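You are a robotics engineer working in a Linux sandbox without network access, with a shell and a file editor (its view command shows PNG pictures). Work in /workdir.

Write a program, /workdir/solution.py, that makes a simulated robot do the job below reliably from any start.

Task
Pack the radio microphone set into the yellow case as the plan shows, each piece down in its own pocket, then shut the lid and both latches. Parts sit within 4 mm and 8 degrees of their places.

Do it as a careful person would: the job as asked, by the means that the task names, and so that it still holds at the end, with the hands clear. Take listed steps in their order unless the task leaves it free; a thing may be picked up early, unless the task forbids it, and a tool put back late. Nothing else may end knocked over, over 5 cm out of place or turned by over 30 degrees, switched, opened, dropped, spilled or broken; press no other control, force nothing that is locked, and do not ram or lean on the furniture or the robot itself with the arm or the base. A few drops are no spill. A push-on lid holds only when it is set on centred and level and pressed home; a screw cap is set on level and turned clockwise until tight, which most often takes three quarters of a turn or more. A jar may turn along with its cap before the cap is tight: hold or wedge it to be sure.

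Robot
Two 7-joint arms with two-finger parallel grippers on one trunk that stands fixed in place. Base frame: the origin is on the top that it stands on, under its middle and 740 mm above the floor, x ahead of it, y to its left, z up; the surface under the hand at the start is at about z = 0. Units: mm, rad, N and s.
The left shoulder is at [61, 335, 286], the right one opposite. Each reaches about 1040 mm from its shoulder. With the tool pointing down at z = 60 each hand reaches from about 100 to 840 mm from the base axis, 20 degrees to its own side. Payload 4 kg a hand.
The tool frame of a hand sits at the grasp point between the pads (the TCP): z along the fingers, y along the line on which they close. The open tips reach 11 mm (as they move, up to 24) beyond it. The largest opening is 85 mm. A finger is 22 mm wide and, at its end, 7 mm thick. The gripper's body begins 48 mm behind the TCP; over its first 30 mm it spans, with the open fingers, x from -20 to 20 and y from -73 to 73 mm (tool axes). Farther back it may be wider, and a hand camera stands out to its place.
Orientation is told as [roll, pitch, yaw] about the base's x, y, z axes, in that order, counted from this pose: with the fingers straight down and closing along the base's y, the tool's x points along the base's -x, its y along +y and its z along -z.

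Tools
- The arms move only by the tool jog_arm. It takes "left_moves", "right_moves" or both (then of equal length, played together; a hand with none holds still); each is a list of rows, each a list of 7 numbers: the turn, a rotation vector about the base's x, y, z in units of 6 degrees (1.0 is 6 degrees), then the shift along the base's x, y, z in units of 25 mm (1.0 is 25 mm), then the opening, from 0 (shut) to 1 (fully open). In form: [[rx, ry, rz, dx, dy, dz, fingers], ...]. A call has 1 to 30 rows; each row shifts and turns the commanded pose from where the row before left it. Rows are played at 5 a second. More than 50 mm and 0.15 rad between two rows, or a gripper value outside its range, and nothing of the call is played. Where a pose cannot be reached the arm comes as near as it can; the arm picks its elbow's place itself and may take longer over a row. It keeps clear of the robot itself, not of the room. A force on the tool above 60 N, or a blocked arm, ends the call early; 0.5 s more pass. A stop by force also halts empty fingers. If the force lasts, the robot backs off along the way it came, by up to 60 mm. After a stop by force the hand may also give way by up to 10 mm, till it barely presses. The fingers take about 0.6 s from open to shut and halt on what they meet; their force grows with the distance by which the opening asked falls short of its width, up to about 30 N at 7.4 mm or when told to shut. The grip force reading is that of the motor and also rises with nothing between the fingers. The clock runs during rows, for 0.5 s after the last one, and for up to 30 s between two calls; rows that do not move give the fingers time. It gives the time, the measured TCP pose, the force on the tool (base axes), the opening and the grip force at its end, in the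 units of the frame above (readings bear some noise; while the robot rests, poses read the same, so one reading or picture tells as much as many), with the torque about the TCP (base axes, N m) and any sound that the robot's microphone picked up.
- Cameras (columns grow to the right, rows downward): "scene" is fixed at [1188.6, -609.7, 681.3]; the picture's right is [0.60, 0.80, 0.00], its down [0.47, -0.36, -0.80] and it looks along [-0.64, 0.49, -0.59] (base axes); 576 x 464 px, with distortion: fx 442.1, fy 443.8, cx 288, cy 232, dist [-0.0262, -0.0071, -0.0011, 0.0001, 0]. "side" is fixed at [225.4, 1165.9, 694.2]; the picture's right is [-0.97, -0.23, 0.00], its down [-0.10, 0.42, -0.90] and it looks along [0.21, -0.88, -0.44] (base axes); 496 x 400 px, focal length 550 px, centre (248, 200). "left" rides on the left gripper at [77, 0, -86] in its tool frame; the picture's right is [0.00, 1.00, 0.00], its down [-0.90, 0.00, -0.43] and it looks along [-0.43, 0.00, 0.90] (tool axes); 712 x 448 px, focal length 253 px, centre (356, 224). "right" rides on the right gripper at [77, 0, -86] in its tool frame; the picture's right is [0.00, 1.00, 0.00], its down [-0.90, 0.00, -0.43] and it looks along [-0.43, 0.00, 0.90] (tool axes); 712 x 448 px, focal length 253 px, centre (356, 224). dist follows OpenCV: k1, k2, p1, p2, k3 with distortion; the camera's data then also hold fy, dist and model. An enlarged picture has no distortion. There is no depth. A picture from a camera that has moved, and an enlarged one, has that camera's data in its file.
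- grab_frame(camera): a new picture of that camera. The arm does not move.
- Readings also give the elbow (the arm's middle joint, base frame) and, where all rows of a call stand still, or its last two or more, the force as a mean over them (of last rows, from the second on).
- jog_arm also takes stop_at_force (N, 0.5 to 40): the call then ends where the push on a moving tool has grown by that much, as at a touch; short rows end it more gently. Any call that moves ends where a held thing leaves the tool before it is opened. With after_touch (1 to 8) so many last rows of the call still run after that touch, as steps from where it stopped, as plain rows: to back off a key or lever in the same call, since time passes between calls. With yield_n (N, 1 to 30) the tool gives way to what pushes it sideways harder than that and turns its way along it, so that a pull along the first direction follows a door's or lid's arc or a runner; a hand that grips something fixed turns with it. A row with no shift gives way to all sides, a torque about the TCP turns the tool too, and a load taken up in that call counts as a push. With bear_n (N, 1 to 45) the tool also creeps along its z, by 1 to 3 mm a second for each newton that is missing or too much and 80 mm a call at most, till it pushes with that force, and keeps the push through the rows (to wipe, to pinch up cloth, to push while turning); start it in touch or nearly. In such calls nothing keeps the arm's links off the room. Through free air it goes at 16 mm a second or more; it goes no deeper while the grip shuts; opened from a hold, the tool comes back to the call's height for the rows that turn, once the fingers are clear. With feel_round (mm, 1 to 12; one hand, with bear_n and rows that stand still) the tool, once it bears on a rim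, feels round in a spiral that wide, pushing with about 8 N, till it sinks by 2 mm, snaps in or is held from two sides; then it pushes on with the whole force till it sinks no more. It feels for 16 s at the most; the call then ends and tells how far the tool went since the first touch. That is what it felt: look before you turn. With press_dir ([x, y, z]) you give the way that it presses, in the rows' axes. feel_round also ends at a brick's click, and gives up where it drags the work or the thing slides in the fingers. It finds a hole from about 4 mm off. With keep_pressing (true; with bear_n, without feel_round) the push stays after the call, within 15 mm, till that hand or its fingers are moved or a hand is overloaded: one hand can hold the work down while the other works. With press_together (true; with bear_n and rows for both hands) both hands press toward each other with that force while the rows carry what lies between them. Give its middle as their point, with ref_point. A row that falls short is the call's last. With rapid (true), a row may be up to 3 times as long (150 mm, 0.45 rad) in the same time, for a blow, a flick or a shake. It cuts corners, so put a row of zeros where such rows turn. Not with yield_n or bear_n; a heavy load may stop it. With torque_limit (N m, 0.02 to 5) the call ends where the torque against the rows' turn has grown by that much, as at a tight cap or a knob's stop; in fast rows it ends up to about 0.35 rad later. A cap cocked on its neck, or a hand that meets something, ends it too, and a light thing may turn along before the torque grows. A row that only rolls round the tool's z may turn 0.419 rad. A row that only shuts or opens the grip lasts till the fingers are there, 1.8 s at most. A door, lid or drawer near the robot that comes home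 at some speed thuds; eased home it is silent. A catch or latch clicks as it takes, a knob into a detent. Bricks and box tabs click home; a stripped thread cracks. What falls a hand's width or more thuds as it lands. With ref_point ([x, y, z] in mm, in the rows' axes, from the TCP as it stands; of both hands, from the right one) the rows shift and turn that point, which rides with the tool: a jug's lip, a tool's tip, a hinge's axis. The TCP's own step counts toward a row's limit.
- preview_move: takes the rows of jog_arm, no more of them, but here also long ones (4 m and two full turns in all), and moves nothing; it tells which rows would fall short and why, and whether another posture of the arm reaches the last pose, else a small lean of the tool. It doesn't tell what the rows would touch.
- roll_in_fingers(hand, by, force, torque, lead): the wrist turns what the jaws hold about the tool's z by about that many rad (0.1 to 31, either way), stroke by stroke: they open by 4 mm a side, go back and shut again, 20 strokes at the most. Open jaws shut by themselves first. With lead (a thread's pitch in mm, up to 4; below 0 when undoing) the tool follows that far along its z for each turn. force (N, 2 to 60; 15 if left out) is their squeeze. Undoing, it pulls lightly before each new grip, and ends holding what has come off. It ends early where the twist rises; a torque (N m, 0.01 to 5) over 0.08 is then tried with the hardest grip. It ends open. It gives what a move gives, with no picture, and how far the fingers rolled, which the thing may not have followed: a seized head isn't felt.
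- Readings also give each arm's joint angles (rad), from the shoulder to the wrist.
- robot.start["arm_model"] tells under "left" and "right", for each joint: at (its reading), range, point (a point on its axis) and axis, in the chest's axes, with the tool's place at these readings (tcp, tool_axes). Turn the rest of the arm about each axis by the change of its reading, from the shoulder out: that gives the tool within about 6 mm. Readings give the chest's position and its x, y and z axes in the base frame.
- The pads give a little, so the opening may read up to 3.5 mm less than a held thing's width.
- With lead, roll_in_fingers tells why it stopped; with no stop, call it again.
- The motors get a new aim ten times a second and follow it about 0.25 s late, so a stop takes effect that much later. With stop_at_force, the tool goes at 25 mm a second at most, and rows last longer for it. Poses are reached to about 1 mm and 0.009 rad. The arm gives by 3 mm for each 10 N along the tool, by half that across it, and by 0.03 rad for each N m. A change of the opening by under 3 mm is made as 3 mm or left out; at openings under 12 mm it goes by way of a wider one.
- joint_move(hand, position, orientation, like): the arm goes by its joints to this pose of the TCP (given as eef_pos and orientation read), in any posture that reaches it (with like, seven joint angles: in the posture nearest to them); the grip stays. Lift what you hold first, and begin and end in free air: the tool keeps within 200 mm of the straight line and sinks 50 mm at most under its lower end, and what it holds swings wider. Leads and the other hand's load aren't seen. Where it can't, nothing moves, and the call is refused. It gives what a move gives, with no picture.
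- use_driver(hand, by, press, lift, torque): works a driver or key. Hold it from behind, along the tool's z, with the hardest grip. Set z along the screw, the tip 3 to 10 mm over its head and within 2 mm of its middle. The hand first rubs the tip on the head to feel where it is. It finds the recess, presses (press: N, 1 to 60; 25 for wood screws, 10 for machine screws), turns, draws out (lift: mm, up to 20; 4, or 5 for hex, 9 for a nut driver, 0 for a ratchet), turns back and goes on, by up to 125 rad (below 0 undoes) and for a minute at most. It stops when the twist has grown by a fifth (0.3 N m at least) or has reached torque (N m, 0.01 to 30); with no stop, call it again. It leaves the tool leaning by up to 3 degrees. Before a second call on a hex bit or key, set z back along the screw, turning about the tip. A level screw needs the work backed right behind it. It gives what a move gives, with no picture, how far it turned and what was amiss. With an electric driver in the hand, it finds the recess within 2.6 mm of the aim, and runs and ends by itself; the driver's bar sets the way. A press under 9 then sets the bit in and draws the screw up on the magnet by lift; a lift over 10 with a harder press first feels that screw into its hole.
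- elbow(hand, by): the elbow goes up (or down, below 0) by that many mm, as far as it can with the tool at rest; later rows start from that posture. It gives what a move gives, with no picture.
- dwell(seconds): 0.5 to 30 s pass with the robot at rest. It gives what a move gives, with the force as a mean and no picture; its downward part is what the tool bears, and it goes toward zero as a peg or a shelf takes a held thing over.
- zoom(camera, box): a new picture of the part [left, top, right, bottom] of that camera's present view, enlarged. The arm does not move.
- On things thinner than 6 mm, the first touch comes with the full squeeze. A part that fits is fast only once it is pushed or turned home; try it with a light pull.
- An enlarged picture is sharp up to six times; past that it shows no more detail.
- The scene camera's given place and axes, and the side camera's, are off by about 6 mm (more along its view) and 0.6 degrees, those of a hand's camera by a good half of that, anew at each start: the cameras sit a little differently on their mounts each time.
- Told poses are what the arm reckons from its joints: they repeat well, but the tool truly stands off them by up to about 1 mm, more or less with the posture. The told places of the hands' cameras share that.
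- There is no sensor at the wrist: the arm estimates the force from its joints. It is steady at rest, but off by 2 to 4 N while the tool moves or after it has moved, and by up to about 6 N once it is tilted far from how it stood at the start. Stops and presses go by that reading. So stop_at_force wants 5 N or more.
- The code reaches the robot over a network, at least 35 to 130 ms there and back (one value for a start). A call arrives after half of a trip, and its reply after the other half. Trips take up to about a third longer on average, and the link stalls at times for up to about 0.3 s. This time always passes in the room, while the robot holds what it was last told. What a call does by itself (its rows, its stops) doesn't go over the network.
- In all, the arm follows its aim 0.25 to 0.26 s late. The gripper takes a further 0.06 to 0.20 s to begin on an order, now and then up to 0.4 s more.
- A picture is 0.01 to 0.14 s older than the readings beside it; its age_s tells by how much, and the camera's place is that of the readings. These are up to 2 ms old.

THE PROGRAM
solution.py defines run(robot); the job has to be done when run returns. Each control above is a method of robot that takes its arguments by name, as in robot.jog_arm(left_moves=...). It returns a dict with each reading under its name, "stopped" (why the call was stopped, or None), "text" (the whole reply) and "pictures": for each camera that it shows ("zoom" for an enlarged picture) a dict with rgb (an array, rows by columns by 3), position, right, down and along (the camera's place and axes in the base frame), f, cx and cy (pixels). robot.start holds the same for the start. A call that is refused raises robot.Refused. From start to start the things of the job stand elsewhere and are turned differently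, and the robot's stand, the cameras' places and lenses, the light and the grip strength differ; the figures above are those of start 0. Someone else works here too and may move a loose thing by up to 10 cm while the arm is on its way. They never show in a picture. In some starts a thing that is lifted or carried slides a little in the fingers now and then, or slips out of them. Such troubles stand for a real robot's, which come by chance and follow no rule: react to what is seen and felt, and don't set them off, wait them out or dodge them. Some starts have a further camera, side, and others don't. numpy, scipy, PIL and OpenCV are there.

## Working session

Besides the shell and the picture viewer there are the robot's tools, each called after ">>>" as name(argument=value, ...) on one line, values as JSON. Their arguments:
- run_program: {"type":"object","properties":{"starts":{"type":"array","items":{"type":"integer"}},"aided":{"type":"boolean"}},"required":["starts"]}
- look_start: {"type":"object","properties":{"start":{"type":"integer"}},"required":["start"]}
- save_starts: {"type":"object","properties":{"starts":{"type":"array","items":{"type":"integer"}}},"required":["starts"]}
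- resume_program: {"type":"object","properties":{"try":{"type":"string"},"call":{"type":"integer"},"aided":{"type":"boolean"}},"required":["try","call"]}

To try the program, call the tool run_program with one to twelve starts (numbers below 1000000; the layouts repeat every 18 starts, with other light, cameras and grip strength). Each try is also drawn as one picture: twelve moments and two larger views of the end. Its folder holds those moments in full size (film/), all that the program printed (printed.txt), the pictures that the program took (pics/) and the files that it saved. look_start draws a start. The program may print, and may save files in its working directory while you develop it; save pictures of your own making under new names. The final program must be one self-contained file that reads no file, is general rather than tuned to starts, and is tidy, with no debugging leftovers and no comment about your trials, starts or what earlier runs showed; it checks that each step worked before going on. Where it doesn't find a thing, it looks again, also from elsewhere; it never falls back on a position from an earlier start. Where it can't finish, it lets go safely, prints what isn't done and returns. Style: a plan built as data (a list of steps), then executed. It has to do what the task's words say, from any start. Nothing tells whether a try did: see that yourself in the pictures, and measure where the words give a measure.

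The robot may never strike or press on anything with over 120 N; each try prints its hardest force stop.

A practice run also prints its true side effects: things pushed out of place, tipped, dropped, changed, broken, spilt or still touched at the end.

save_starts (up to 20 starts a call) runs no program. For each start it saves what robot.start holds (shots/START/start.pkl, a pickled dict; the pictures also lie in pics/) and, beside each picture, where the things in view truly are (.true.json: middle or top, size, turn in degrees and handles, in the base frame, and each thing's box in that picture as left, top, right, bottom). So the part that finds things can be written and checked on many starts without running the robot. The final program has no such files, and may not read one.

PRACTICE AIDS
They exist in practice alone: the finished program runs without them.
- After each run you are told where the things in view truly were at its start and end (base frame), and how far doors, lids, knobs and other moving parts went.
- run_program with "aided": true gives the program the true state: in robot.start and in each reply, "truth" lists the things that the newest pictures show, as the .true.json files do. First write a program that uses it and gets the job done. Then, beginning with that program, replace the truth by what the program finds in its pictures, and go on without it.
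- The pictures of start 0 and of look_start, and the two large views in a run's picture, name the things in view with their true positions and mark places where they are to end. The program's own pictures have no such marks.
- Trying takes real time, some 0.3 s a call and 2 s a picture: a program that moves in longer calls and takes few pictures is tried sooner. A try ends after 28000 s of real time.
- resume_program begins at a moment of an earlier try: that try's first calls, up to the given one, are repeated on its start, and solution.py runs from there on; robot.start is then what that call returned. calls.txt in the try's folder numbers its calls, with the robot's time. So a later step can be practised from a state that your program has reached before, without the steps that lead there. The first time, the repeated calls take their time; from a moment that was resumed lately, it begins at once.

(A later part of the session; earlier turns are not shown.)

```bash
cd /workdir; cp out/solution_v3.py solution.py; grep -c LEAN runs/036_*/log.txt; for s in 152 150; do echo "== $s"; awk '/check_pockets/{f=1} f' runs/036_start$s/log.txt | cut -c1-190 | head -75; done
```

```text
runs/036_start144/log.txt:0
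runs/036_start146/log.txt:0
runs/036_start147/log.txt:0
runs/036_start148/log.txt:0
runs/036_start149/log.txt:0
runs/036_start150/log.txt:0
runs/036_start151/log.txt:0
runs/036_start152/log.txt:0
runs/036_start154/log.txt:0
runs/036_start157/log.txt:0
runs/036_start158/log.txt:0
runs/036_start159/log.txt:0
== 152
[520 859s] check_pockets  
[530 887s] feel   short 1.4 [ 0.4 -1.2  0.6] F [0.4 0.  0. ] 
[532 890s] fingers   64 -> 69.9 19.0 
[535 899s] feel   short 17.5 [-5.  -5.6 15.8] F [-1.2 -2.9  0.5] 
[536 901s]   HEARD thud
[539 904s] swing_lid SETBACK the lid did not go all the way
[546 918s] recover  
[551 928s] feel   short 0.5 [ 0.1 -0.1 -0.5] F [0.4 0.1 0.4] 
[557 934s] swing_lid SETBACK the fingers missed the lid's tab
[563 943s] recover  
[568 953s] feel   short 0.3 [ 0.3 -0.   0.1] F [ 0.8 -0.7  1.1] 
[574 959s] swing_lid SETBACK the fingers missed the lid's tab
[580 967s] recover  
[585 977s] feel   short 0.3 [ 0.3 -0.  -0.1] F [ 0.1 -0.8 -0.3] 
[591 984s] swing_lid SETBACK the fingers missed the lid's tab
[597 992s] recover  
[597 992s] END cpu 99 pics 72
== 150
[523 819s] check_pockets  
[528 830s] feel   short 1.3 [-0.6  1.   0.6] F [ 0.6 -0.2  1. ] 
[530 832s] fingers   64 -> 70.0 19.1 
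[533 843s] feel   short 7.8 [-2.7 -4.1  6.1] F [-0.6 -4.   3.3] 
[537 848s] swing_lid  
[541 856s] visit right [432.  24. 325.] [14. 73.] share 0.75 
[542 856s] see_shut_case 1.00 case [404.1 -82.4] 134.22 
[546 867s] visit right [433. -94. 377.] [ 16. 254.] share 0.90 
[547 867s] see_shut_case 1.00 case [404.5 -81.7] 134.15 
[550 872s] visit right [529. -32. 223.] [ -7. 173.] share 1.00 
[551 872s] latch_angle #75 -100.0 0.79 68 
[558 882s] feel   short 0.1 [ 0.  -0.1  0. ] F [-1.3 -0.4  1.3] 
[560 885s] fingers   30 -> 35.7 18.5 
[565 892s] raise_latch  
[568 897s] visit right [587. -38. 204.] [ -5. 159.] share 1.00 
[569 897s] latch_angle #76 -100.0 0.74 3 
[582 924s] feel   short 0.5 [-0.  -0.1  0.5] F [-1.7 -0.6  0.6] 
[583 926s] feel   short 7.9 [-0.4 -0.2  7.9] F [-0.7  0.9  2.9] 
[584 928s] bear   BEAR [ 423.9 -159.8  130.9] F [-8.  -2.5 28.1]  
[592 940s]   HEARD click
[592 940s] push_home latch True F [ 8.5  7.2 -0.2] rise 2.1 y -168.6 
[595 943s]   STOP jog_arm stopped in row 2 (right hand): the held thing left the tool; the commanded pose is now the measured one
[603 956s] press_latch  
[606 959s] visit right [590. -99. 210.] [  8. 249.] share 1.00 
[607 959s] latch_angle #77 -100.0 0.70 -3 
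[607 959s] shut_latch  
[610 963s] visit right [ 468. -201.  339.] [ 25. 236.] share 0.79 
[611 963s] see_shut_case 1.00 case [403.8 -83.2] 134.23 
[614 967s] visit right [513.  28. 215.] [  7. 281.] share 1.00 
[615 967s] latch_angle #79 100.0 0.59 71 
[622 977s] feel   short 0.7 [-0.   0.1 -0.7] F [0.2 0.5 0.8] 
[624 979s] fingers   30 -> 35.7 19.7 
[629 987s] raise_latch  
[632 991s] visit right [449.  87. 200.] [ 28. 181.] share 1.00 
[633 991s] latch_angle #80 100.0 0.74 4 
[647 1021s] feel   short 0.8 [-0.2 -0.2  0.7] F [-1.6 -0.4  0. ] 
[648 1023s] feel   short 7.8 [ 0.3 -0.2  7.8] F [-1.  -0.5  2. ] 
[649 1024s] bear   BEAR [325.5 -59.6 132. ] F [-8.6 -6.3 36. ]  
[655 1031s]   HEARD click
[655 1031s] push_home latch True F [9.  7.2 1.6] rise 2.3 y -171.6 
[666 1045s] press_latch  
[669 1048s] visit right [380.  71. 239.] [ -7. 198.] share 1.00 
[670 1048s] latch_angle #81 100.0 0.76 3 
[670 1048s] shut_latch  
[673 1052s] visit right [483. -98. 358.] [-10. 224.] share 0.78 
[674 1052s] see_shut_case 0.89 case [403.2 -82.4] 134.21 
[677 1055s] visit right [ 577. -130.  248.] [ -7. 230.] share 1.00 
[678 1055s] latch_angle #83 -100.0 0.74 0 
[678 1055s] shut_latch  
[685 1072s] visit left [348. -50. 370.] [  -0. -309.] share 0.89 
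[686 1072s] see_shut_case 1.00 case [404.2 -85.1] 134.23 
[690 1082s] visit left [446. 113. 256.] [ -24. -128.] share 1.00 
[691 1082s] latch_angle #85 100.0 0.65 16 
[704 1107s] feel   short 0.8 [ 0.1  0.7 -0.1] F [-1.  -0.4  0. ] 
[705 1108s] feel   short 9.1 [-1.   1.4  9. ] F [-1.1  0.9  4.3] 
[706 1110s] bear   BEAR [326.6 -61.7 130.9] F [-5.9 -5.5 34.3]  
[721 1127s]   STOP jog_arm stopped in row 2 (right hand): the held thing left the tool; the commanded pose is now the measured one
[727 1133s] push_home latch False F [ 9.3 13.7  0.5] rise 0.9 y -145.4 
[738 1148s] press_latch SETBACK the latch did not click
[744 1156s] recover  
[747 1162s] visit left [364. -95. 348.] [  20. -165.] share 1.00 
[748 1162s] see_shut_case 1.00 case [390.7 -99.4] 137.90 
[751 1166s] visit left [449.  54. 230.] [  12. -146.] share 1.00 
[752 1166s] latch_angle #87 100.0 0.67 -1 
[765 1191s] feel   short 0.7 [0.2 0.6 0.3] F [-1.2 -0.7  0.5] 
[766 1192s] feel   short 7.8 [-0.1 -0.4  7.8] F [-1.4  0.   2.8] 
[767 1194s] bear   BEAR [310.8 -81.5 132.3] F [-6.9 -6.7 35.9]  
[783 1210s] push_home latch False F [28.5 36.7  0.8] rise 0.9 y -171.6 
[794 1225s] press_latch SETBACK the latch did not click
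[800 1233s] recover  
[803 1238s] visit right [ 274. -111.  376.] [ 28. 203.] share 0.84 
[804 1238s] see_shut_case 1.00 case [391.8 -97.4] 137.95 
[807 1243s] visit right [467.  21. 247.] [-16. 229.] share 1.00 
[808 1243s] latch_angle #89 100.0 0.68 -3 
[823 1277s] feel   short 1.1 [ 0.1  0.5 -1. ] F [-1.5 -1.   0.3] 
```

```bash
cd /workdir; grep swing_lid runs/036_start152/moves.txt | cut -c1-260 | tail -32; cat dev/watches.py | cut -c1-220
```

```text
428 711.5 jog_arm left 28 pos [ 259.8 -231.2  374.4] err [-0.3  1.2 -1.8] open 85.1 F [-0.6, -0.4, -0.5] {} None ['swing_lid']
434 720.4 jog_arm left 7 pos [ 333.5 -146.4  337.4] err [ 1.1  0.4 -0.8] open 69.9 F [2.8, -6.3, -0.5] {} None ['swing_lid']
437 724.2 jog_arm left 3 pos [ 331.9 -144.6  382.1] err [-0.5  2.2 -1.1] open 84.7 F [-0.6, -0.6, 0.1] {} None ['swing_lid']
468 779.3 jog_arm right 30 pos [ 521.8 -316.8  316.8] err [ 0.5 -1.7  0.5] open 84.7 F [1.4, -1.8, -1.3] {} None ['swing_lid']
469 785.3 jog_arm right 27 pos [ 330.9 -145.6  381.2] err [-1.1 -1.5 -0.3] open 84.7 F [0.8, -0.7, 0.2] {} None ['swing_lid']
475 794.2 jog_arm right 7 pos [ 262.1 -232.2  330.9] err [ 2.  -2.5  0.8] open 69.9 F [4.8, -3.4, 2.9] {} None ['swing_lid']
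478 797.8 jog_arm right 3 pos [ 260.3 -231.7  375.1] err [ 0.2 -2.   0. ] open 85.1 F [-0.9, -0.2, -2.8] {} None ['swing_lid']
522 866.7 jog_arm right 30 pos [ 322.3 -389.6  355.8] err [-0.1 -1.   0.6] open 85.1 F [-0.4, 1.6, 0.4] {} None ['swing_lid']
523 870.1 jog_arm right 13 pos [ 259.9 -601.3  386.3] err [ 0.1 -2.   1.2] open 85.1 F [0.1, 1.5, -0.8] {} None ['swing_lid']
525 876.1 joint_move right 0 pos [ 259.9 -600.3  385.8] err [ 0.1 -1.   0.7] open 85.1 F [1.1, -0.3, -0.9] {} None ['swing_lid']
527 882.6 jog_arm left 28 pos [ 260.5 -232.5  375. ] err [-0.4  2.1 -1.1] open 84.7 F [-0.8, -1.0, -0.4] {} None ['swing_lid']
533 895.8 jog_arm left 28 pos [474.2  21.1 125.3] err [-4.  -1.7 -1.8] open 69.9 F [-8.4, -1.9, -1.8] {} None ['swing_lid']
538 903.1 jog_arm left 3 pos [476.4  23.2 157.6] err [0.3 0.  1.8] open 84.7 F [-1.0, -1.6, -1.4] {} None ['swing_lid']
548 923.0 jog_arm left 22 pos [479.4  27.4 155. ] err [-0.3  0.2 -1.7] open 84.7 F [-0.5, 0.4, 0.5] {} None ['swing_lid']
556 933.3 jog_arm left 3 pos [479.8  26.9 156.4] err [ 0.  -0.1 -0.5] open 85.1 F [0.6, 0.5, -1.2] {} None ['swing_lid']
565 947.8 jog_arm left 22 pos [479.7  26.6 156.7] err [ 0.3 -0.7 -0.6] open 85.1 F [-0.1, 0.0, 0.1] {} None ['swing_lid']
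573 958.1 jog_arm left 3 pos [479.2  26.9 156.9] err [-0.4 -0.4 -0.4] open 85.1 F [0.3, -0.1, -0.7] {} None ['swing_lid']
582 972.5 jog_arm left 22 pos [480.   27.2 156.3] err [ 0.1 -0.2 -0.9] open 85.1 F [0.3, 0.7, -0.3] {} None ['swing_lid']
590 982.6 jog_arm left 3 pos [480.4  27.3 157.2] err [0.8 0.2 0. ] open 85.1 F [-0.2, 0.0, -0.5] {} None ['swing_lid']
_watch(Workplace,'raise_hands',lambda r,s:[h.joints.round(1).tolist() for h in s.hands])
_watch(Workplace,'find_case',lambda r,s:_case(s.scene.case.frame))
_watch(Workplace,'calibrate_cameras',lambda r,s:_case(s.scene.case.frame)+str([(h.mount.origin.round(1).tolist(),np.degrees(Rotation.from_matrix(h.mount.axes).as_rotvec()).round(2).tolist()) for h in s.hands]))
_watch(_G,'calibrate',lambda r,*a:f'support {r[2].support:.2f} {r[2].count}')
_watch(Workplace,'read_plan',lambda r,s:f'{s.scene.board.origin.round()} {np.degrees(s.scene.board.yaw):.1f} '+str([(t['centre'],t['yaw']) for t in _D.truth if 'plan' in t['name']])+str(all(k is p.kinds[0] for p,k in s.w
_watch(Workplace,'visit',lambda r,s,*a,**k:f'{r[0].side} {r[0].aim[:3].round()} {np.degrees(r[0].aim[4:]).round()} share {r[1].mean():.2f}')
for _n in('survey','notice','identify','look_round','notice_fallen','review'): _watch(Workplace,_n,quiet=True)
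_watch(_G,'match',lambda r,p,k,*a,**kw:f'  #{getattr(p,"index","")} {k.name} {r.score:.2f} {r.frame.origin.round() if r.frame else None} {_vs(k,r.frame)}' if _D.stack[-1]!='notice' else None)
_watch(_G,'match_fallen',lambda r,p,k,near,*a:f'  FALLEN #{[q.index for q in p]} {k.name} near {near.round()} {r.score:.2f} shown {r.shown:.2f} {r.frame and r.frame.origin.round()} up {r.frame and r.frame.axes[2].round(2
_watch(Workplace,'inspect',lambda r,s,k,p:(lambda q:None if q.kind is not k or q.pocket else f'  FALLEN -> {q.kind.name} turns {q.turns} pocket {q.pocket and q.pocket.name} lean {np.degrees(np.arccos(min(1,q.frame.axes[2
def _inv(r,p,k,h):
    h=h.frame.inverse()
    d=r.frame@h.inverse()
    return f'  #{p.index} {k.name} {r.score:.2f} shown {r.shown:.2f} moved {(r.frame.origin-h.origin).round(1)} {np.degrees(Rotation.from_matrix(d.axes).as_rotvec()).round(1)} {_vs(k,p.tool@r.frame)} sq {max(h.squeeze if
_watch(_G,'see_held',_inv)
_watch(Mover,'choose',lambda r,*a,**k:r and f'{r[0].piece.kind.name} {r[0].hand.side} {r[1][-1][:3].round()} {np.degrees(r[1][-1][3:]).round()} w{r[0].grasp.width} twist {r[0].grasp.twist:.1f} tcost {r[0].target.cost:.0f
for _n in('take','insert','put_away','watch_load','put_down'): _watch(Mover,_n,quiet=True)
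def _keep(r,*a,**k): _D.last=r
_watch(_G,'refine',_keep); _watch(_G,'settle',_keep)
_watch(Workplace,'see_case',lambda r,s,h,p,*a:f'  #{p.index} {r} {_D.last[1].support:.2f}/{_D.last[1].count} '+_case(s.scene.case.frame))
_watch(Workplace,'hunt_case')
_watch(Workplace,'swing_out')
_watch(Mover,'sits',lambda r,s,h,p,pc:f'  #{p.index} {r} {pc.kind.name} {_D.last.score:.2f} shown {_D.last.shown:.2f} {(s.scene.case.frame@pc.seat).local(_D.last.frame.origin).round(1)} seat-'+_vs(pc.kind,s.scene.case.fr
_watch(Workplace,'track',lambda r,s,h,p,q:f'  #{p.index} {q.kind.name} {"GONE" if r is None else round(r,1)} {_D.last.score:.2f} shown {_D.last.shown:.2f} {_vs(q.kind,q.frame)}' if r is None or r>4 or np.linalg.norm(q.fr
_watch(Hand,'feel',lambda r,h,p,*a,**k:f'  short {r:.1f} {(h.pose-p)[:3].round(1)} F {h.force}')
_watch(Hand,'bear',lambda r,h,*a,**k:f'  BEAR {h.pose[:3].round(1)} F {h.force} {_D.text.split("first touch")[-1][:24] if "feel_round" in k else ""}')
_watch(Hand,'can',lambda r,h,p:None if r else f'  CANNOT {h.side} {_D.text[:250]}')
_watch(Hand,'fingers',lambda r,h,o:f'  {o:.0f} -> {h.opening} {_D.reply.get(h.side+"_gripper_force")}' if o<h.opening-1.5 or o<42 else None)
for _n in('swing_lid','raise_latch','press_latch','recover','shut_latch'): _watch(Closer,_n)
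_watch(Closer,'push_home',lambda r,s,h,t:f'latch {r} F {h.force} rise {h.pose[2]-t[2]:.1f} y {s.scene.case.frame.local(h.pose[:3])[1]:.1f}')
_watch(_G,'latch_angle',lambda r,p,c,x:f'#{p.index} {x} {r[0]:.2f} {np.degrees(r[1]):.0f}')
_watch(Workplace,'find_plan',lambda r,s:f'{s.scene.board.origin.round()} {np.degrees(s.scene.board.yaw):.1f}')
_watch(_G,'match_plan',lambda r,*a:f'  {r.score:.2f} {r.frame.origin.round()}')
_watch(Job,'check_pockets'); _watch(Job,'make_room',lambda r,*a:r)
_watch(Job,'restage',lambda r,s,p,*a,**k:f'stage {r} {p.kind.name}')
_watch(Mover,'set_down',lambda r,s,h,t:f'stage at {t.frame.origin.round()} up {t.frame.axes[2].round(1)}')
_watch(Job,'pack',quiet=True); _watch(Mover,'pat',lambda r,s,h,p:f'PAT {r} {p.kind.name}')
_watch(Closer,'see_shut_case',lambda r,s,*a:f'{_D.last[1].support:.2f} '+_case(s.scene.case.frame))
_watch(_G,'read_label',lambda r,*a:f'  {np.round(r,2)}' if _D.stack[-1]=='identify' else None)
```

```bash
cd /workdir; ls src out dev; wc -l src/*; cat src/k_closing.py
```

```text
dev:
a1.py
a10.py
a11.py
a12.py
a13.py
a14.py
a15.py
a2.py
a3.py
a4.py
a5.py
a6.py
a7.py
a8.py
a9.py
b140.py
b141.py
base.py
brief.sh
build.py
c1.py
c2.py
c3.py
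c4.py
c5.py
c6.py
debug.py
drops.py
e1.py
edit1.py
edit2.py
edit3.py
endcheck.py
ex1.py
ex10.py
ex11.py
ex2.py
ex3.py
ex4.py
ex5.py
ex6.py
ex7.py
ex8.py
ex9.py
fake.py
h1.py
h2.py
h3.py
h4.py
h5.py
jit.py
k1.py
kin0.py
l1.py
l2.py
l3.py
l4.py
lib.py
lk.py
lk2.py
m1.py
m2.py
m3.py
m4.py
m5.py
m6.py
m7.py
m8.py
m9.py
mont.py
o1.py
o2.py
o3.py
o4.py
o5.py
only_survey.py
p1.py
p2.py
p3.py
probe.py
probe2.py
q1.py
q2.py
q3.py
q4.py
q5.py
q6.py
r1.py
s1.py
s2.py
s3.py
s4.py
show.py
show2.py
show3.py
sub.py
summ.py
t1.py
t2.py
t3.py
t4.py
tools.py
v1.py
v2.py
v3.py
v4.py
v5.py
v6.py
v7.py
v8.py
vis.py
watches.py
x1.py
x2.py

out:
a.png
cal4.pkl
cand.py
f0.txt
f0n.txt
f1.txt
f1n.txt
held.pkl
j0.txt
j36.txt
k140.png
m.png
m0.png
m1.png
m2.png
q6.pkl
scene0.png
scene1.png
shut.pkl
side.png
sits.pkl
solution_v1.py
solution_v2.py
solution_v3.py
src_before_refactor
src_v1
src_v2
src_v3
summ.txt
tin.pkl
v4.npy

src:
0_head.py
a_geometry.py
b_things.py
c_arm.py
d_grasps.py
e_pictures.py
f_outlines.py
g_finding.py
h_hand.py
i_workplace.py
j_packing.py
k_closing.py
l_job.py
z_plan.py
     9 src/0_head.py
   183 src/a_geometry.py
   169 src/b_things.py
   208 src/c_arm.py
   181 src/d_grasps.py
   246 src/e_pictures.py
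   176 src/f_outlines.py
   200 src/g_finding.py
   175 src/h_hand.py
   362 src/i_workplace.py
   221 src/j_packing.py
   168 src/k_closing.py
   121 src/l_job.py
    39 src/z_plan.py
  2458 total
# ---------------------------------------------------------------- lid and latches

TAB_WIDTH, LATCH_WIDTH = 70.0, 36.0
LID_TOP = RIM + LID_DEPTH
LID_RESTS = (LID_OPEN, *np.radians([76, 66, 0]))    # where the lid stays by itself
LATCH_SHUT, LATCH_RAISED, LATCH_IN_REACH = np.radians([7, 15, 26])
HOLD_DOWN, MOST_PUSH = 35.0, 47.0
HOLD_OPENING = 42.0
PUSH_LEANS = (0, 0.2, -0.2, 0.4, -0.4)


class Closer(Mover):
    """Works the lid and the latches."""

    def over_case(self, points, side, lean):
        """The poses at points of the case frame with the fingers closing along the hinge, leaning about their tips."""
        frame = self.scene.case.frame
        angles = lean, 0, frame.yaw + side * np.pi / 2
        back = tip_reach(0) * (Frame.of_tool(np.r_[0, 0, 0, angles]).axes[:, 2] + UP)
        return [np.r_[frame(point) - back, angles] for point in points]

    def approaches(self, hand, points, opening, other_arm, touched, leans=(0,)):
        """Each way for a hand through some points: the poses that lead to the first, those at them all, and the joints at the end."""
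        solids = self.scene.solids() + other_arm
        room = Space(hand.arm, [solid for solid in solids if solid.name != touched])
        for lean, side in itertools.product(leans, (1, -1)):
            path = np.array(self.over_case(points, side, lean))
            if Space(hand.arm, other_arm).gaps(path, hand_spheres(opening)).min() < 15 or room.arm_gaps(path)[0].min() < LINK_GAP:
                continue
            route = Space(hand.arm, solids).route(hand.joints, hand.aim, path[0], hand_spheres(max(opening, hand.opening)))
            if route:
                path[:, 5] = route.poses[-1][5]
                joints = room.trace(route.joints, path)
                if joints is not None and self.cleared(hand, [*route.poses, *path[1::len(path) // 6 + 1], path[-1]]):
                    yield route.poses, path, joints

    def reach(self, points, opening, touched):
        """Takes whichever hand can follow some points to the first of them; gives the hand and its poses."""
        for hand in sorted(self.hands, key=lambda hand: hand.idle):
            for way_in, path, _ in self.approaches(hand, points, opening, self.other(hand).parked, touched):
                hand.grip = opening
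                hand.go(*way_in)
                return hand, path
        raise Setback(f"no hand gets to the {touched}")

    def swing_lid(self, angle):
        """Pinches the lid's tab and leads the lid round to an angle, easing it home if that is 0."""
        case = self.scene.case
        points = [lid_frame(a)((0, -269.6, 26)) + 7 * UP for a in np.linspace(case.lid, angle, int(abs(angle - case.lid) / 0.06) + 2)]
        hand, (above, *arc, _) = self.reach([points[0] + 45 * UP, *points, points[-1] + 45 * UP], FULL_OPENING, "lid")
        touched = hand.feel(arc[0]) > 4
        if not touched:
            hand.fingers(TAB_WIDTH - 6)
        if touched or abs(hand.opening - TAB_WIDTH) > 3:
            hand.fingers(FULL_OPENING)
            hand.back_off(above)
            raise Setback("the fingers missed the lid's tab")
        through = hand.play(arc[1:] if angle else arc[1:-2])
        if through and not angle:
            hand.rest()
            through = hand.feel(arc[-1], stride=2.0) < 14
        _, y, z = case.frame.local(hand.pose[:3])
        case.lid = angle if through else np.arctan2(z - RIM - 7, 125 - y) - np.arctan2(26, 269.6)
        hand.fingers(FULL_OPENING)
        hand.back_off(shifted(hand.aim, 45 * UP))
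        if not through:
            raise Setback("the lid did not go all the way")

    def see_shut_case(self):
        case = self.scene.case
        points = case.frame(oblong(0, 0, LID_TOP + 8, 330, 250))
        hand, _ = self.visit(points, np.ones(4), (300, 380), 400)
        picture = hand.look()
        frames = [case.frame @ Frame.flat(0, 0, yaw) for yaw in np.radians(np.arange(-6, 7, 2))]
        frame = search([picture], shut_case_edges, frames, 24, 4)[0][1]
        frame, found = refine(picture, shut_case_edges, frame, (4, 4, 0, 0, 0, 0.03))
        if found.support < 0.75:
            raise Setback("the case does not look shut")
        case.frame = frame

    def shut_lid(self):
        if self.scene.case.lid > 0:
            self.swing_lid(0)
        self.see_shut_case()

    def see_latch(self, x):
        """Sees at what angle a latch stands."""
        case = self.scene.case
        points, facing = case.frame([(x, -165, 90), (x, -200, 70)]), case.frame.axes @ unit(np.array([0, -0.3, 1]))
        hand, _ = self.visit(points, np.ones(2), (200, 260), 260, facing=facing,
                             suits=lambda pose: unit(self.hands[0].eye(pose).origin - points[0]) @ facing > 0.93)
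        score, angle = latch_angle(hand.look(case.frame((x, -160, 60)), 70), case.frame, x)
        if score < LIKELY:
            raise Setback("the latch is not in sight")
        case.latches[x] = np.clip(angle, 0, LATCH_OPEN)
        if angle > LATCH_SHUT:
            case.clicked.discard(x)

    def raise_latch(self, x):
        """Pinches an open latch and turns it up to the lid's ledge."""
        case = self.scene.case
        points = [latch_frame(x, a)((0, -17, 54)) + 12 * UP for a in np.linspace(case.latches[x], LATCH_RAISED, 10)]
        hand, (above, *arc) = self.reach([np.r_[points[0][:2], 160], *points], LATCH_WIDTH + 20, "latch")
        hand.go(shifted(arc[0], 45 * UP))
        through = hand.feel(arc[0]) < 4
        if through:
            hand.fingers(LATCH_WIDTH - 6)
            through = abs(hand.opening - LATCH_WIDTH) < 3 and hand.play(arc[1:])
        hand.fingers(LATCH_WIDTH + 20)
        hand.back_off(np.r_[hand.aim[:2], above[2:]])
        if not through:
            raise Setback("the fingers missed the latch")

    def share_latch(self, x):
        """A way for one hand to bear on the lid, and one for the other to push a latch meanwhile."""
        height = LID_TOP + tip_reach(HOLD_OPENING)
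        push = [(x, y, z) for y, z in ((-200, 160), (-200, 78), (-180, 78), (-165, 78))]
        for (along, back), holder in itertools.product(itertools.product((0.7 * x, 0.3 * x, -0.3 * x, -x), (40, 90, 0)), self.hands[::-1]):
            pusher = self.other(holder)
            press = [(along, back, height + z) for z in (40, 12, -8)]
            for hold in self.approaches(holder, press, HOLD_OPENING, pusher.parked, "lid"):
                for way in self.approaches(pusher, push, 0.0, holder.arm.solids(hold[2], HOLD_OPENING), "latch", PUSH_LEANS):
                    return holder, hold, pusher, way
        raise Setback("the hands do not both get to the case")

    def push_home(self, pusher, touch):
        """Pushes a latch in small steps till it clicks; False if the force grows too much or the fingers ride up first."""
        unloaded, inward = pusher.force, self.scene.case.frame.axes[:, 1]
        pusher.play(eased(pusher.aim, touch, 8))
        for _ in range(20):
            if "click" in pusher.heard or (unloaded - pusher.force) @ inward > MOST_PUSH or pusher.pose[2] > touch[2] + 9:
                break
            pusher.play(np.linspace(pusher.aim, shifted(pusher.aim, 3 * inward), 3)[1:])
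        return "click" in pusher.heard

    def press_latch(self, x):
        """One hand bears on the lid so that the case stays put; the other presses a raised latch till it clicks."""
        self.withdraw()
        holder, (holder_in, (clear, low, deep), _), pusher, (pusher_in, (above, back, touch, _), _) = self.share_latch(x)
        holder.grip, pusher.grip = HOLD_OPENING, 0.0
        holder.go(*holder_in)
        holder.go(low, stride=15)
        pusher.go(*pusher_in)
        clicked = False
        if pusher.feel(back) < 4 and 2 < holder.feel(deep) < 14:
            holder.bear(HOLD_DOWN, keep_pressing=True)
            clicked = self.push_home(pusher, touch)
        pusher.back_off(np.r_[back[:2], pusher.pose[2], back[3:]])
        holder.back_off(clear)
        pusher.go(above, stride=25)
        self.park(pusher)
        if not clicked:
            raise Setback("the latch did not click")
        self.scene.case.clicked.add(x)

    def shut_latch(self, x):
        """Shuts a latch, unless it has clicked and is still seen to be home."""
        case = self.scene.case
        self.see_shut_case()
        self.see_latch(x)
        if case.latches[x] > LATCH_IN_REACH:
            self.raise_latch(x)
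            self.see_latch(x)
        if x not in case.clicked and case.latches[x] <= LATCH_IN_REACH:
            self.press_latch(x)
            self.see_latch(x)
        if x not in case.clicked:
            raise Setback("the latch stands open")
```

```bash
cd /workdir; cat src/h_hand.py src/l_job.py src/z_plan.py
```

```text
# ---------------------------------------------------------------- the hands

ROW_SHIFT, ROW_TURN, MOST_ROWS = 46.0, 0.14, 30
TOUCH = 8.0     # the growth of force that counts as a touch


class Setback(Exception):
    """Something did not go as it should; the step can be tried anew."""


def attempt(name, action, *arguments):
    """Whether an action went through; tells of the setback if not."""
    try:
        action(*arguments)
    except Setback as setback:
        print(f"{name}: {setback}")
        return False
    return True


def eased(a, b, stride):
    """Poses from a to b, one for each row, that start and end slowly."""
    turned = Rotation.from_euler("xyz", [a[3:], (a[3:] + b[3:]) / 2])
    swing = max(np.linalg.norm(b[3:] - a[3:]), 2 * (turned[1] * turned[0].inv()).magnitude())
    count = int(np.ceil(max(1.5 * np.linalg.norm(b[:3] - a[:3]) / stride, 1.7 * swing / ROW_TURN, 1)))
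    share = np.arange(1, count + 1) / count
    return a + np.outer(share ** 2 * (3 - 2 * share), b - a)


class Hand:
    """One arm with its gripper and camera; aim is the commanded pose, pose the measured one."""

    def __init__(self, robot, side):
        self.robot, self.side = robot, side
        self.arm = Arm(side, robot.start)
        self.aim = np.zeros(6)
        self.read(robot.start)
        self.aim, self.grip, self.mount = self.pose, FULL_OPENING, Frame()
        self.load = self.grasp = self.held = None   # the piece in the fingers, how it was taken, and its frame in the tool's
        self.first_picture = self.picture(robot.start["pictures"][side])
        self.lens = self.tool.inverse() @ self.first_picture.told
        self.field = cv2.erode(self.first_picture.open_view(), np.ones((31, 31), np.uint8))
        self.park = np.r_[self.arm.shoulder + (200, 270 * np.sign(self.arm.shoulder[1]), 100), 0, 0, 0]
        self.park[5] = wrap(self.arm.bearing(self.park) + np.pi)
        self.parked = self.arm.solids(self.arm.posture(self.park), FULL_OPENING)

    @property
    def idle(self):
        return np.linalg.norm(self.aim[:3] - self.park[:3]) < 15

    def read(self, reply):
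        side = self.side
        self.tool = Frame.of_tool(np.r_[reply[f"{side}_eef_pos"], reply[f"{side}_orientation"]])
        self.pose = self.tool.tool_pose(self.aim[5])
        self.joints = np.array(reply[f"{side}_joint angles"])
        self.opening, self.squeeze = reply[f"{side}_opening"], reply[f"{side}_gripper_force"]
        self.force = np.array(reply[f"{side}_contact_force"])
        leant = next((line for line in reply["text"].splitlines() if side in line and "leant on" in line), None)
        self.stopped, self.heard = reply.get("stopped") or leant, str(reply.get("heard"))

    def moves(self, poses):
        """The rows that lead from the aim through poses."""
        path = np.r_[self.aim[None], poses]
        turns = Rotation.from_euler("xyz", path[:, 3:])
        rows = np.c_[(turns[1:] * turns[:-1].inv()).as_rotvec() / np.radians(6), np.diff(path[:, :3], axis=0) / 25,
                     np.full(len(poses), self.grip / FULL_OPENING)]
        return {f"{self.side}_moves": rows.tolist()}

    def can(self, poses):
        """Whether the robot itself sees no hindrance along legs through poses; True if the way is too long to ask about."""
        try:
            return "fall short" not in self.robot.preview_move(**self.moves(between([self.aim, *poses], 1000, 0.7)[1:]))["text"]
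        except self.robot.Refused:
            return True

    def play(self, poses, **options):
        """Runs one row for each pose; False if the robot stopped on the way, or the arm leant on something."""
        for first in range(0, len(poses), MOST_ROWS):
            part = np.array(poses[first:first + MOST_ROWS])
            reply = self.robot.jog_arm(**self.moves(part), **options)
            self.aim = part[-1]
            self.read(reply)
            if self.stopped:
                self.aim = self.pose
                return False
        return True

    def near(self, pose):
        """The pose with the yaw that lies nearest to the hand's."""
        return np.r_[pose[:5], self.aim[5] + wrap(pose[5] - self.aim[5])]

    def off(self, pose):
        """How far the tool stands from a pose, counting a turn as it shows 100 mm away."""
        return np.linalg.norm((self.pose - pose) * (1, 1, 1, 100, 100, 100))

    def rest(self):
        """Lets the arm come to rest."""
        self.read(self.robot.dwell(seconds=0.5))

    def go(self, *poses, stride=ROW_SHIFT):
        """Moves through free air along straight legs, and comes to rest."""
        legs = [eased(a, b, stride) for a, b in zip((self.aim, *poses), poses) if np.abs(b - a).max() > 1e-6]
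        if legs and not self.play(np.concatenate(legs)):
            raise Setback(f"the {self.side} hand was stopped ({self.stopped})")
        self.rest()
        short, self.aim = self.off(self.aim), self.pose
        if short > 5:
            raise Setback(f"the {self.side} hand fell short")

    def back_off(self, pose):
        """Moves away from what the hand touched; its aim may have sunk under the load, and the parting may stop it."""
        for _ in range(3):
            self.play(eased(self.aim, pose, 25))
            self.rest()
            self.aim = self.pose
            if self.off(pose) < 5:
                return
        raise Setback(f"the {self.side} hand cannot back off")

    def feel(self, pose, stride=5.0):
        """Moves slowly toward a pose till the hand touches something; gives how far short it ended."""
        if self.play(between([self.aim, pose], stride)[1:], stop_at_force=TOUCH):
            self.rest()
        return np.linalg.norm(self.pose[:3] - pose[:3])

    def bear(self, force, **options):
        """Pushes down on what the hand touches."""
        self.play([self.aim] * 5, bear_n=force, press_dir=[0, 0, -1], **options)
        self.aim = self.pose

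    def fingers(self, opening):
        self.grip = float(np.clip(opening, 0, FULL_OPENING))
        self.play([self.aim])
        self.rest()

    def jump(self, pose):
        """Goes to a pose by the joints, into the posture with the elbow on top; False if it cannot."""
        like = self.arm.posture(pose)
        try:
            reply = self.robot.joint_move(hand=self.side, position=pose[:3].tolist(), orientation=wrap(pose[3:]).tolist(),
                                          like=like.tolist())
        except self.robot.Refused:
            return False
        self.aim = pose
        self.read(reply)
        self.aim = self.pose
        return self.off(pose) < 10 and np.abs(self.joints - like).max() < 0.8

    def eye(self, pose):
        return Frame.of_tool(pose) @ self.lens @ self.mount

    def picture(self, shot):
        return Picture(shot, self.mount, self.tool, self.opening)

    def look(self, centre=None, radius=0.0):
        """A new picture; given a ball, one that is enlarged to show it."""
        wide = self.first_picture
        if centre is not None:
            corners = np.array(list(itertools.product((-1, 1), repeat=3))) * (radius, radius, 0.4 * radius)
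            pixels = wide.pixels(self.eye(self.pose).local(centre) + corners)
            half = wide.size / 2 * np.clip((np.ptp(pixels, axis=0) / wide.size).max(), 1 / 6, 1)
            if half[0] < 0.4 * wide.size[0]:
                middle = np.clip((pixels.min(0) + pixels.max(0)) / 2, half, wide.size - half)
                box = np.r_[middle - half, middle + half].tolist()
                return self.picture(self.robot.zoom(camera=self.side, box=box)["pictures"]["zoom"])
        return self.picture(self.robot.grab_frame(camera=self.side)["pictures"][self.side])

    def shares(self, pose, points, facing, near, blockers):
        """How well (0 to 1) the camera shows each point from a pose; it shows best from within near."""
        eye = self.eye(pose)
        seen = eye.local(points)
        shares = (seen[:, 2] > 60) * sample(self.field, self.first_picture.pixels(seen))
        shares *= np.clip(near / np.linalg.norm(seen, axis=1), 0, 1) ** 2 * np.clip((unit(eye.origin - points) @ facing - 0.5) / 0.3, 0, 1)
        shares[shares > 0] *= ~blockers.hide(eye.origin, points[shares > 0])
        return shares
# ---------------------------------------------------------------- the job

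class Job(Closer):
    """Decides how each pocket gets its piece."""

    def pack_directly(self, pieces, pocket, either_way=False):
        """Moves one of the pieces straight into the pocket; False if no hand can."""
        chosen = self.choose(pieces, seats(self.scene.case.frame, pocket, either_way))
        if chosen:
            self.take(*chosen)
            self.insert(chosen[0].hand, chosen[0].target, pocket)
        return bool(chosen)

    def restage(self, piece, awkward=False, lid=LID_OPEN, either_way=False):
        """Moves a piece to a free spot from which it can go on, with the lid at an angle meanwhile; False if no hand can."""
        case, solids = self.scene.case, self.scene.solids(piece)
        homes = [target for pocket in self.empty_pockets() if self.wanted[pocket] is piece.kind
                 for target in seats(case.frame, pocket, either_way)]

        def leads_on(target):
            moved = Piece(piece.kind, target.frame)
            onward = [place for place in self.places(moved) if Piece(piece.kind, place.frame).turns < moved.turns] if moved.turns else homes
            return any(transfers(hand, solids + self.other(hand).parked, moved, onward) for hand in self.hands)

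        def best():
            places = self.places(piece)
            return self.choose([piece], places, awkward, leads_on) or piece.turns > 2 and self.choose([piece], places)

        if lid != LID_OPEN:
            self.withdraw()
            case.lid = lid
            helps = best()
            case.lid = LID_OPEN
            if not helps:
                return False
            self.swing_lid(lid)
            self.withdraw()
        chosen = best()
        if chosen:
            self.take(*chosen)
            self.set_down(chosen[0].hand, chosen[0].target)
        elif lid != LID_OPEN:
            self.swing_lid(LID_OPEN)
        return bool(chosen)

    def make_room(self, piece):
        """Moves away a piece that keeps the fingers from a fallen one; False if there is none that a hand can take."""
        gaps = {other: piece.gap(other) for other in self.scene.pieces if other is not piece}
        for other in sorted((other for other in gaps if gaps[other] < 35), key=lambda other: gaps[other] + 40 * (other.kind.form == "mic")):
            pocket, other.pocket = other.pocket, None
            if self.restage(other):
                return True
            other.pocket = pocket
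        return False

    def get_ready(self):
        """Sees to it that the hands are free, the arms in a good posture, the lid wide open and all pieces known."""
        self.free_hands()
        for hand in self.hands:
            if abs(hand.joints[2]) > 0.9:
                self.park(hand)
        if self.scene.case.lid != LID_OPEN:
            self.swing_lid(LID_OPEN)
        self.survey()

    def pack(self, pocket, patient):
        """Fills a pocket; unless patient, it leaves it for later where the piece cannot go straight in."""
        case = self.scene.case
        for _ in range(10):
            self.get_ready()
            if pocket not in self.empty_pockets():
                return
            strays = [piece for piece in self.loose() if case.holds(piece.frame(piece.skin()[:, :3])).any()]
            if strays:
                if any(map(self.restage, strays)) or any(map(self.make_room, strays)):
                    continue
                raise Setback(f"no hand has room to take the fallen {strays[0].kind.name} out of the case")
            pieces = [piece for piece in self.loose() if piece.kind is self.wanted[pocket]]
            worst = max(pieces, key=lambda piece: piece.turns)
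            if worst.turns and (self.restage(worst) or patient and self.make_room(worst)):
                continue
            upright = [piece for piece in pieces if not piece.turns]
            if self.pack_directly(upright, pocket) or not patient:
                return
            if not (not worst.turns and self.restage(worst)
                    or self.pack_directly(upright, pocket, either_way=True)
                    or any(self.restage(worst, awkward, lid, either_way=True) for awkward in (False, True) for lid in LID_RESTS)):
                break
        raise Setback(f"no hand has room to move the {self.wanted[pocket].name}")

    def check_pockets(self):
        """Sees each piece in its pocket once more, and packs anew any that is out of place."""
        for pocket in self.empty_pockets():
            self.pack(pocket, True)
        if self.empty_pockets():
            raise Setback("a pocket is empty")
        unseen = self.packed()
        for _ in range(3):
            points = np.array([self.scene.case.frame(piece.seat((0, 0, piece.kind.size[2] / 2 + 3))) for piece in unseen])
            hand, _ = self.visit(points, np.ones(len(points)), (200, 300), 300)
            picture = hand.look(points.mean(0), 170)
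            if self.follow_case(hand, picture):
                unseen = [piece for piece in unseen if not self.sits(hand, picture, piece)]
            if not unseen:
                return
        for piece in unseen:
            self.lose(piece)
        raise Setback("out of place: " + ", ".join(piece.kind.name for piece in unseen))

    def undone(self):
        """What is not done of the job."""
        case = self.scene.case or Case(AHEAD)
        faults = [f"the {pocket.name} is not filled" for pocket in self.empty_pockets()]
        if case.lid > 0:
            faults.append("the lid is not shut")
        return faults + [f"the {name} latch is not shut" for name, x in LATCHES.items() if x not in case.clicked]

    def give_up(self):
        """Lets go safely of whatever the hands hold, and takes them clear."""
        attempt("free the hands", self.free_hands)
        attempt("take the hands clear", self.withdraw)
# ---------------------------------------------------------------- the plan

Step = namedtuple("Step", "name action arguments tries needed", defaults=((), 4, True))


def make_plan(job):
    return [
        Step("raise the hands", job.raise_hands),
        Step("find the case", job.find_case),
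        Step("find the plan", job.find_plan),
        Step("calibrate the hand cameras", job.calibrate_cameras),
        Step("read the plan", job.read_plan),
        Step("find the pieces", job.survey),
        *(Step(f"fill the {pocket.name} if that is easy", job.pack, (pocket, False), needed=False) for pocket in POCKETS),
        *(Step(f"fill the {pocket.name}", job.pack, (pocket, True), 6, needed=False) for pocket in POCKETS),
        Step("check the pockets", job.check_pockets, tries=6),
        Step("shut the lid", job.shut_lid),
        *(Step(f"{verb} the {name} latch", job.shut_latch, (x,), 5) for verb in ("shut", "check") for name, x in LATCHES.items()),
        Step("take the hands clear", job.withdraw),
    ]


def carry_out(job, step):
    """Tries a step till it goes through, recovering after each setback; False if it never does."""
    for _ in range(step.tries):
        if attempt(step.name, step.action, *step.arguments):
            return True
        attempt("recover", job.recover)
    return False


def run(robot):
    job = Job(robot)
    for step in make_plan(job):
        if not carry_out(job, step) and step.needed:
            job.give_up()
            print(f"Not done: could not {step.name}", *job.undone(), sep="; ")
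            return
    print("The set is packed, and the lid and both latches are shut.")
```

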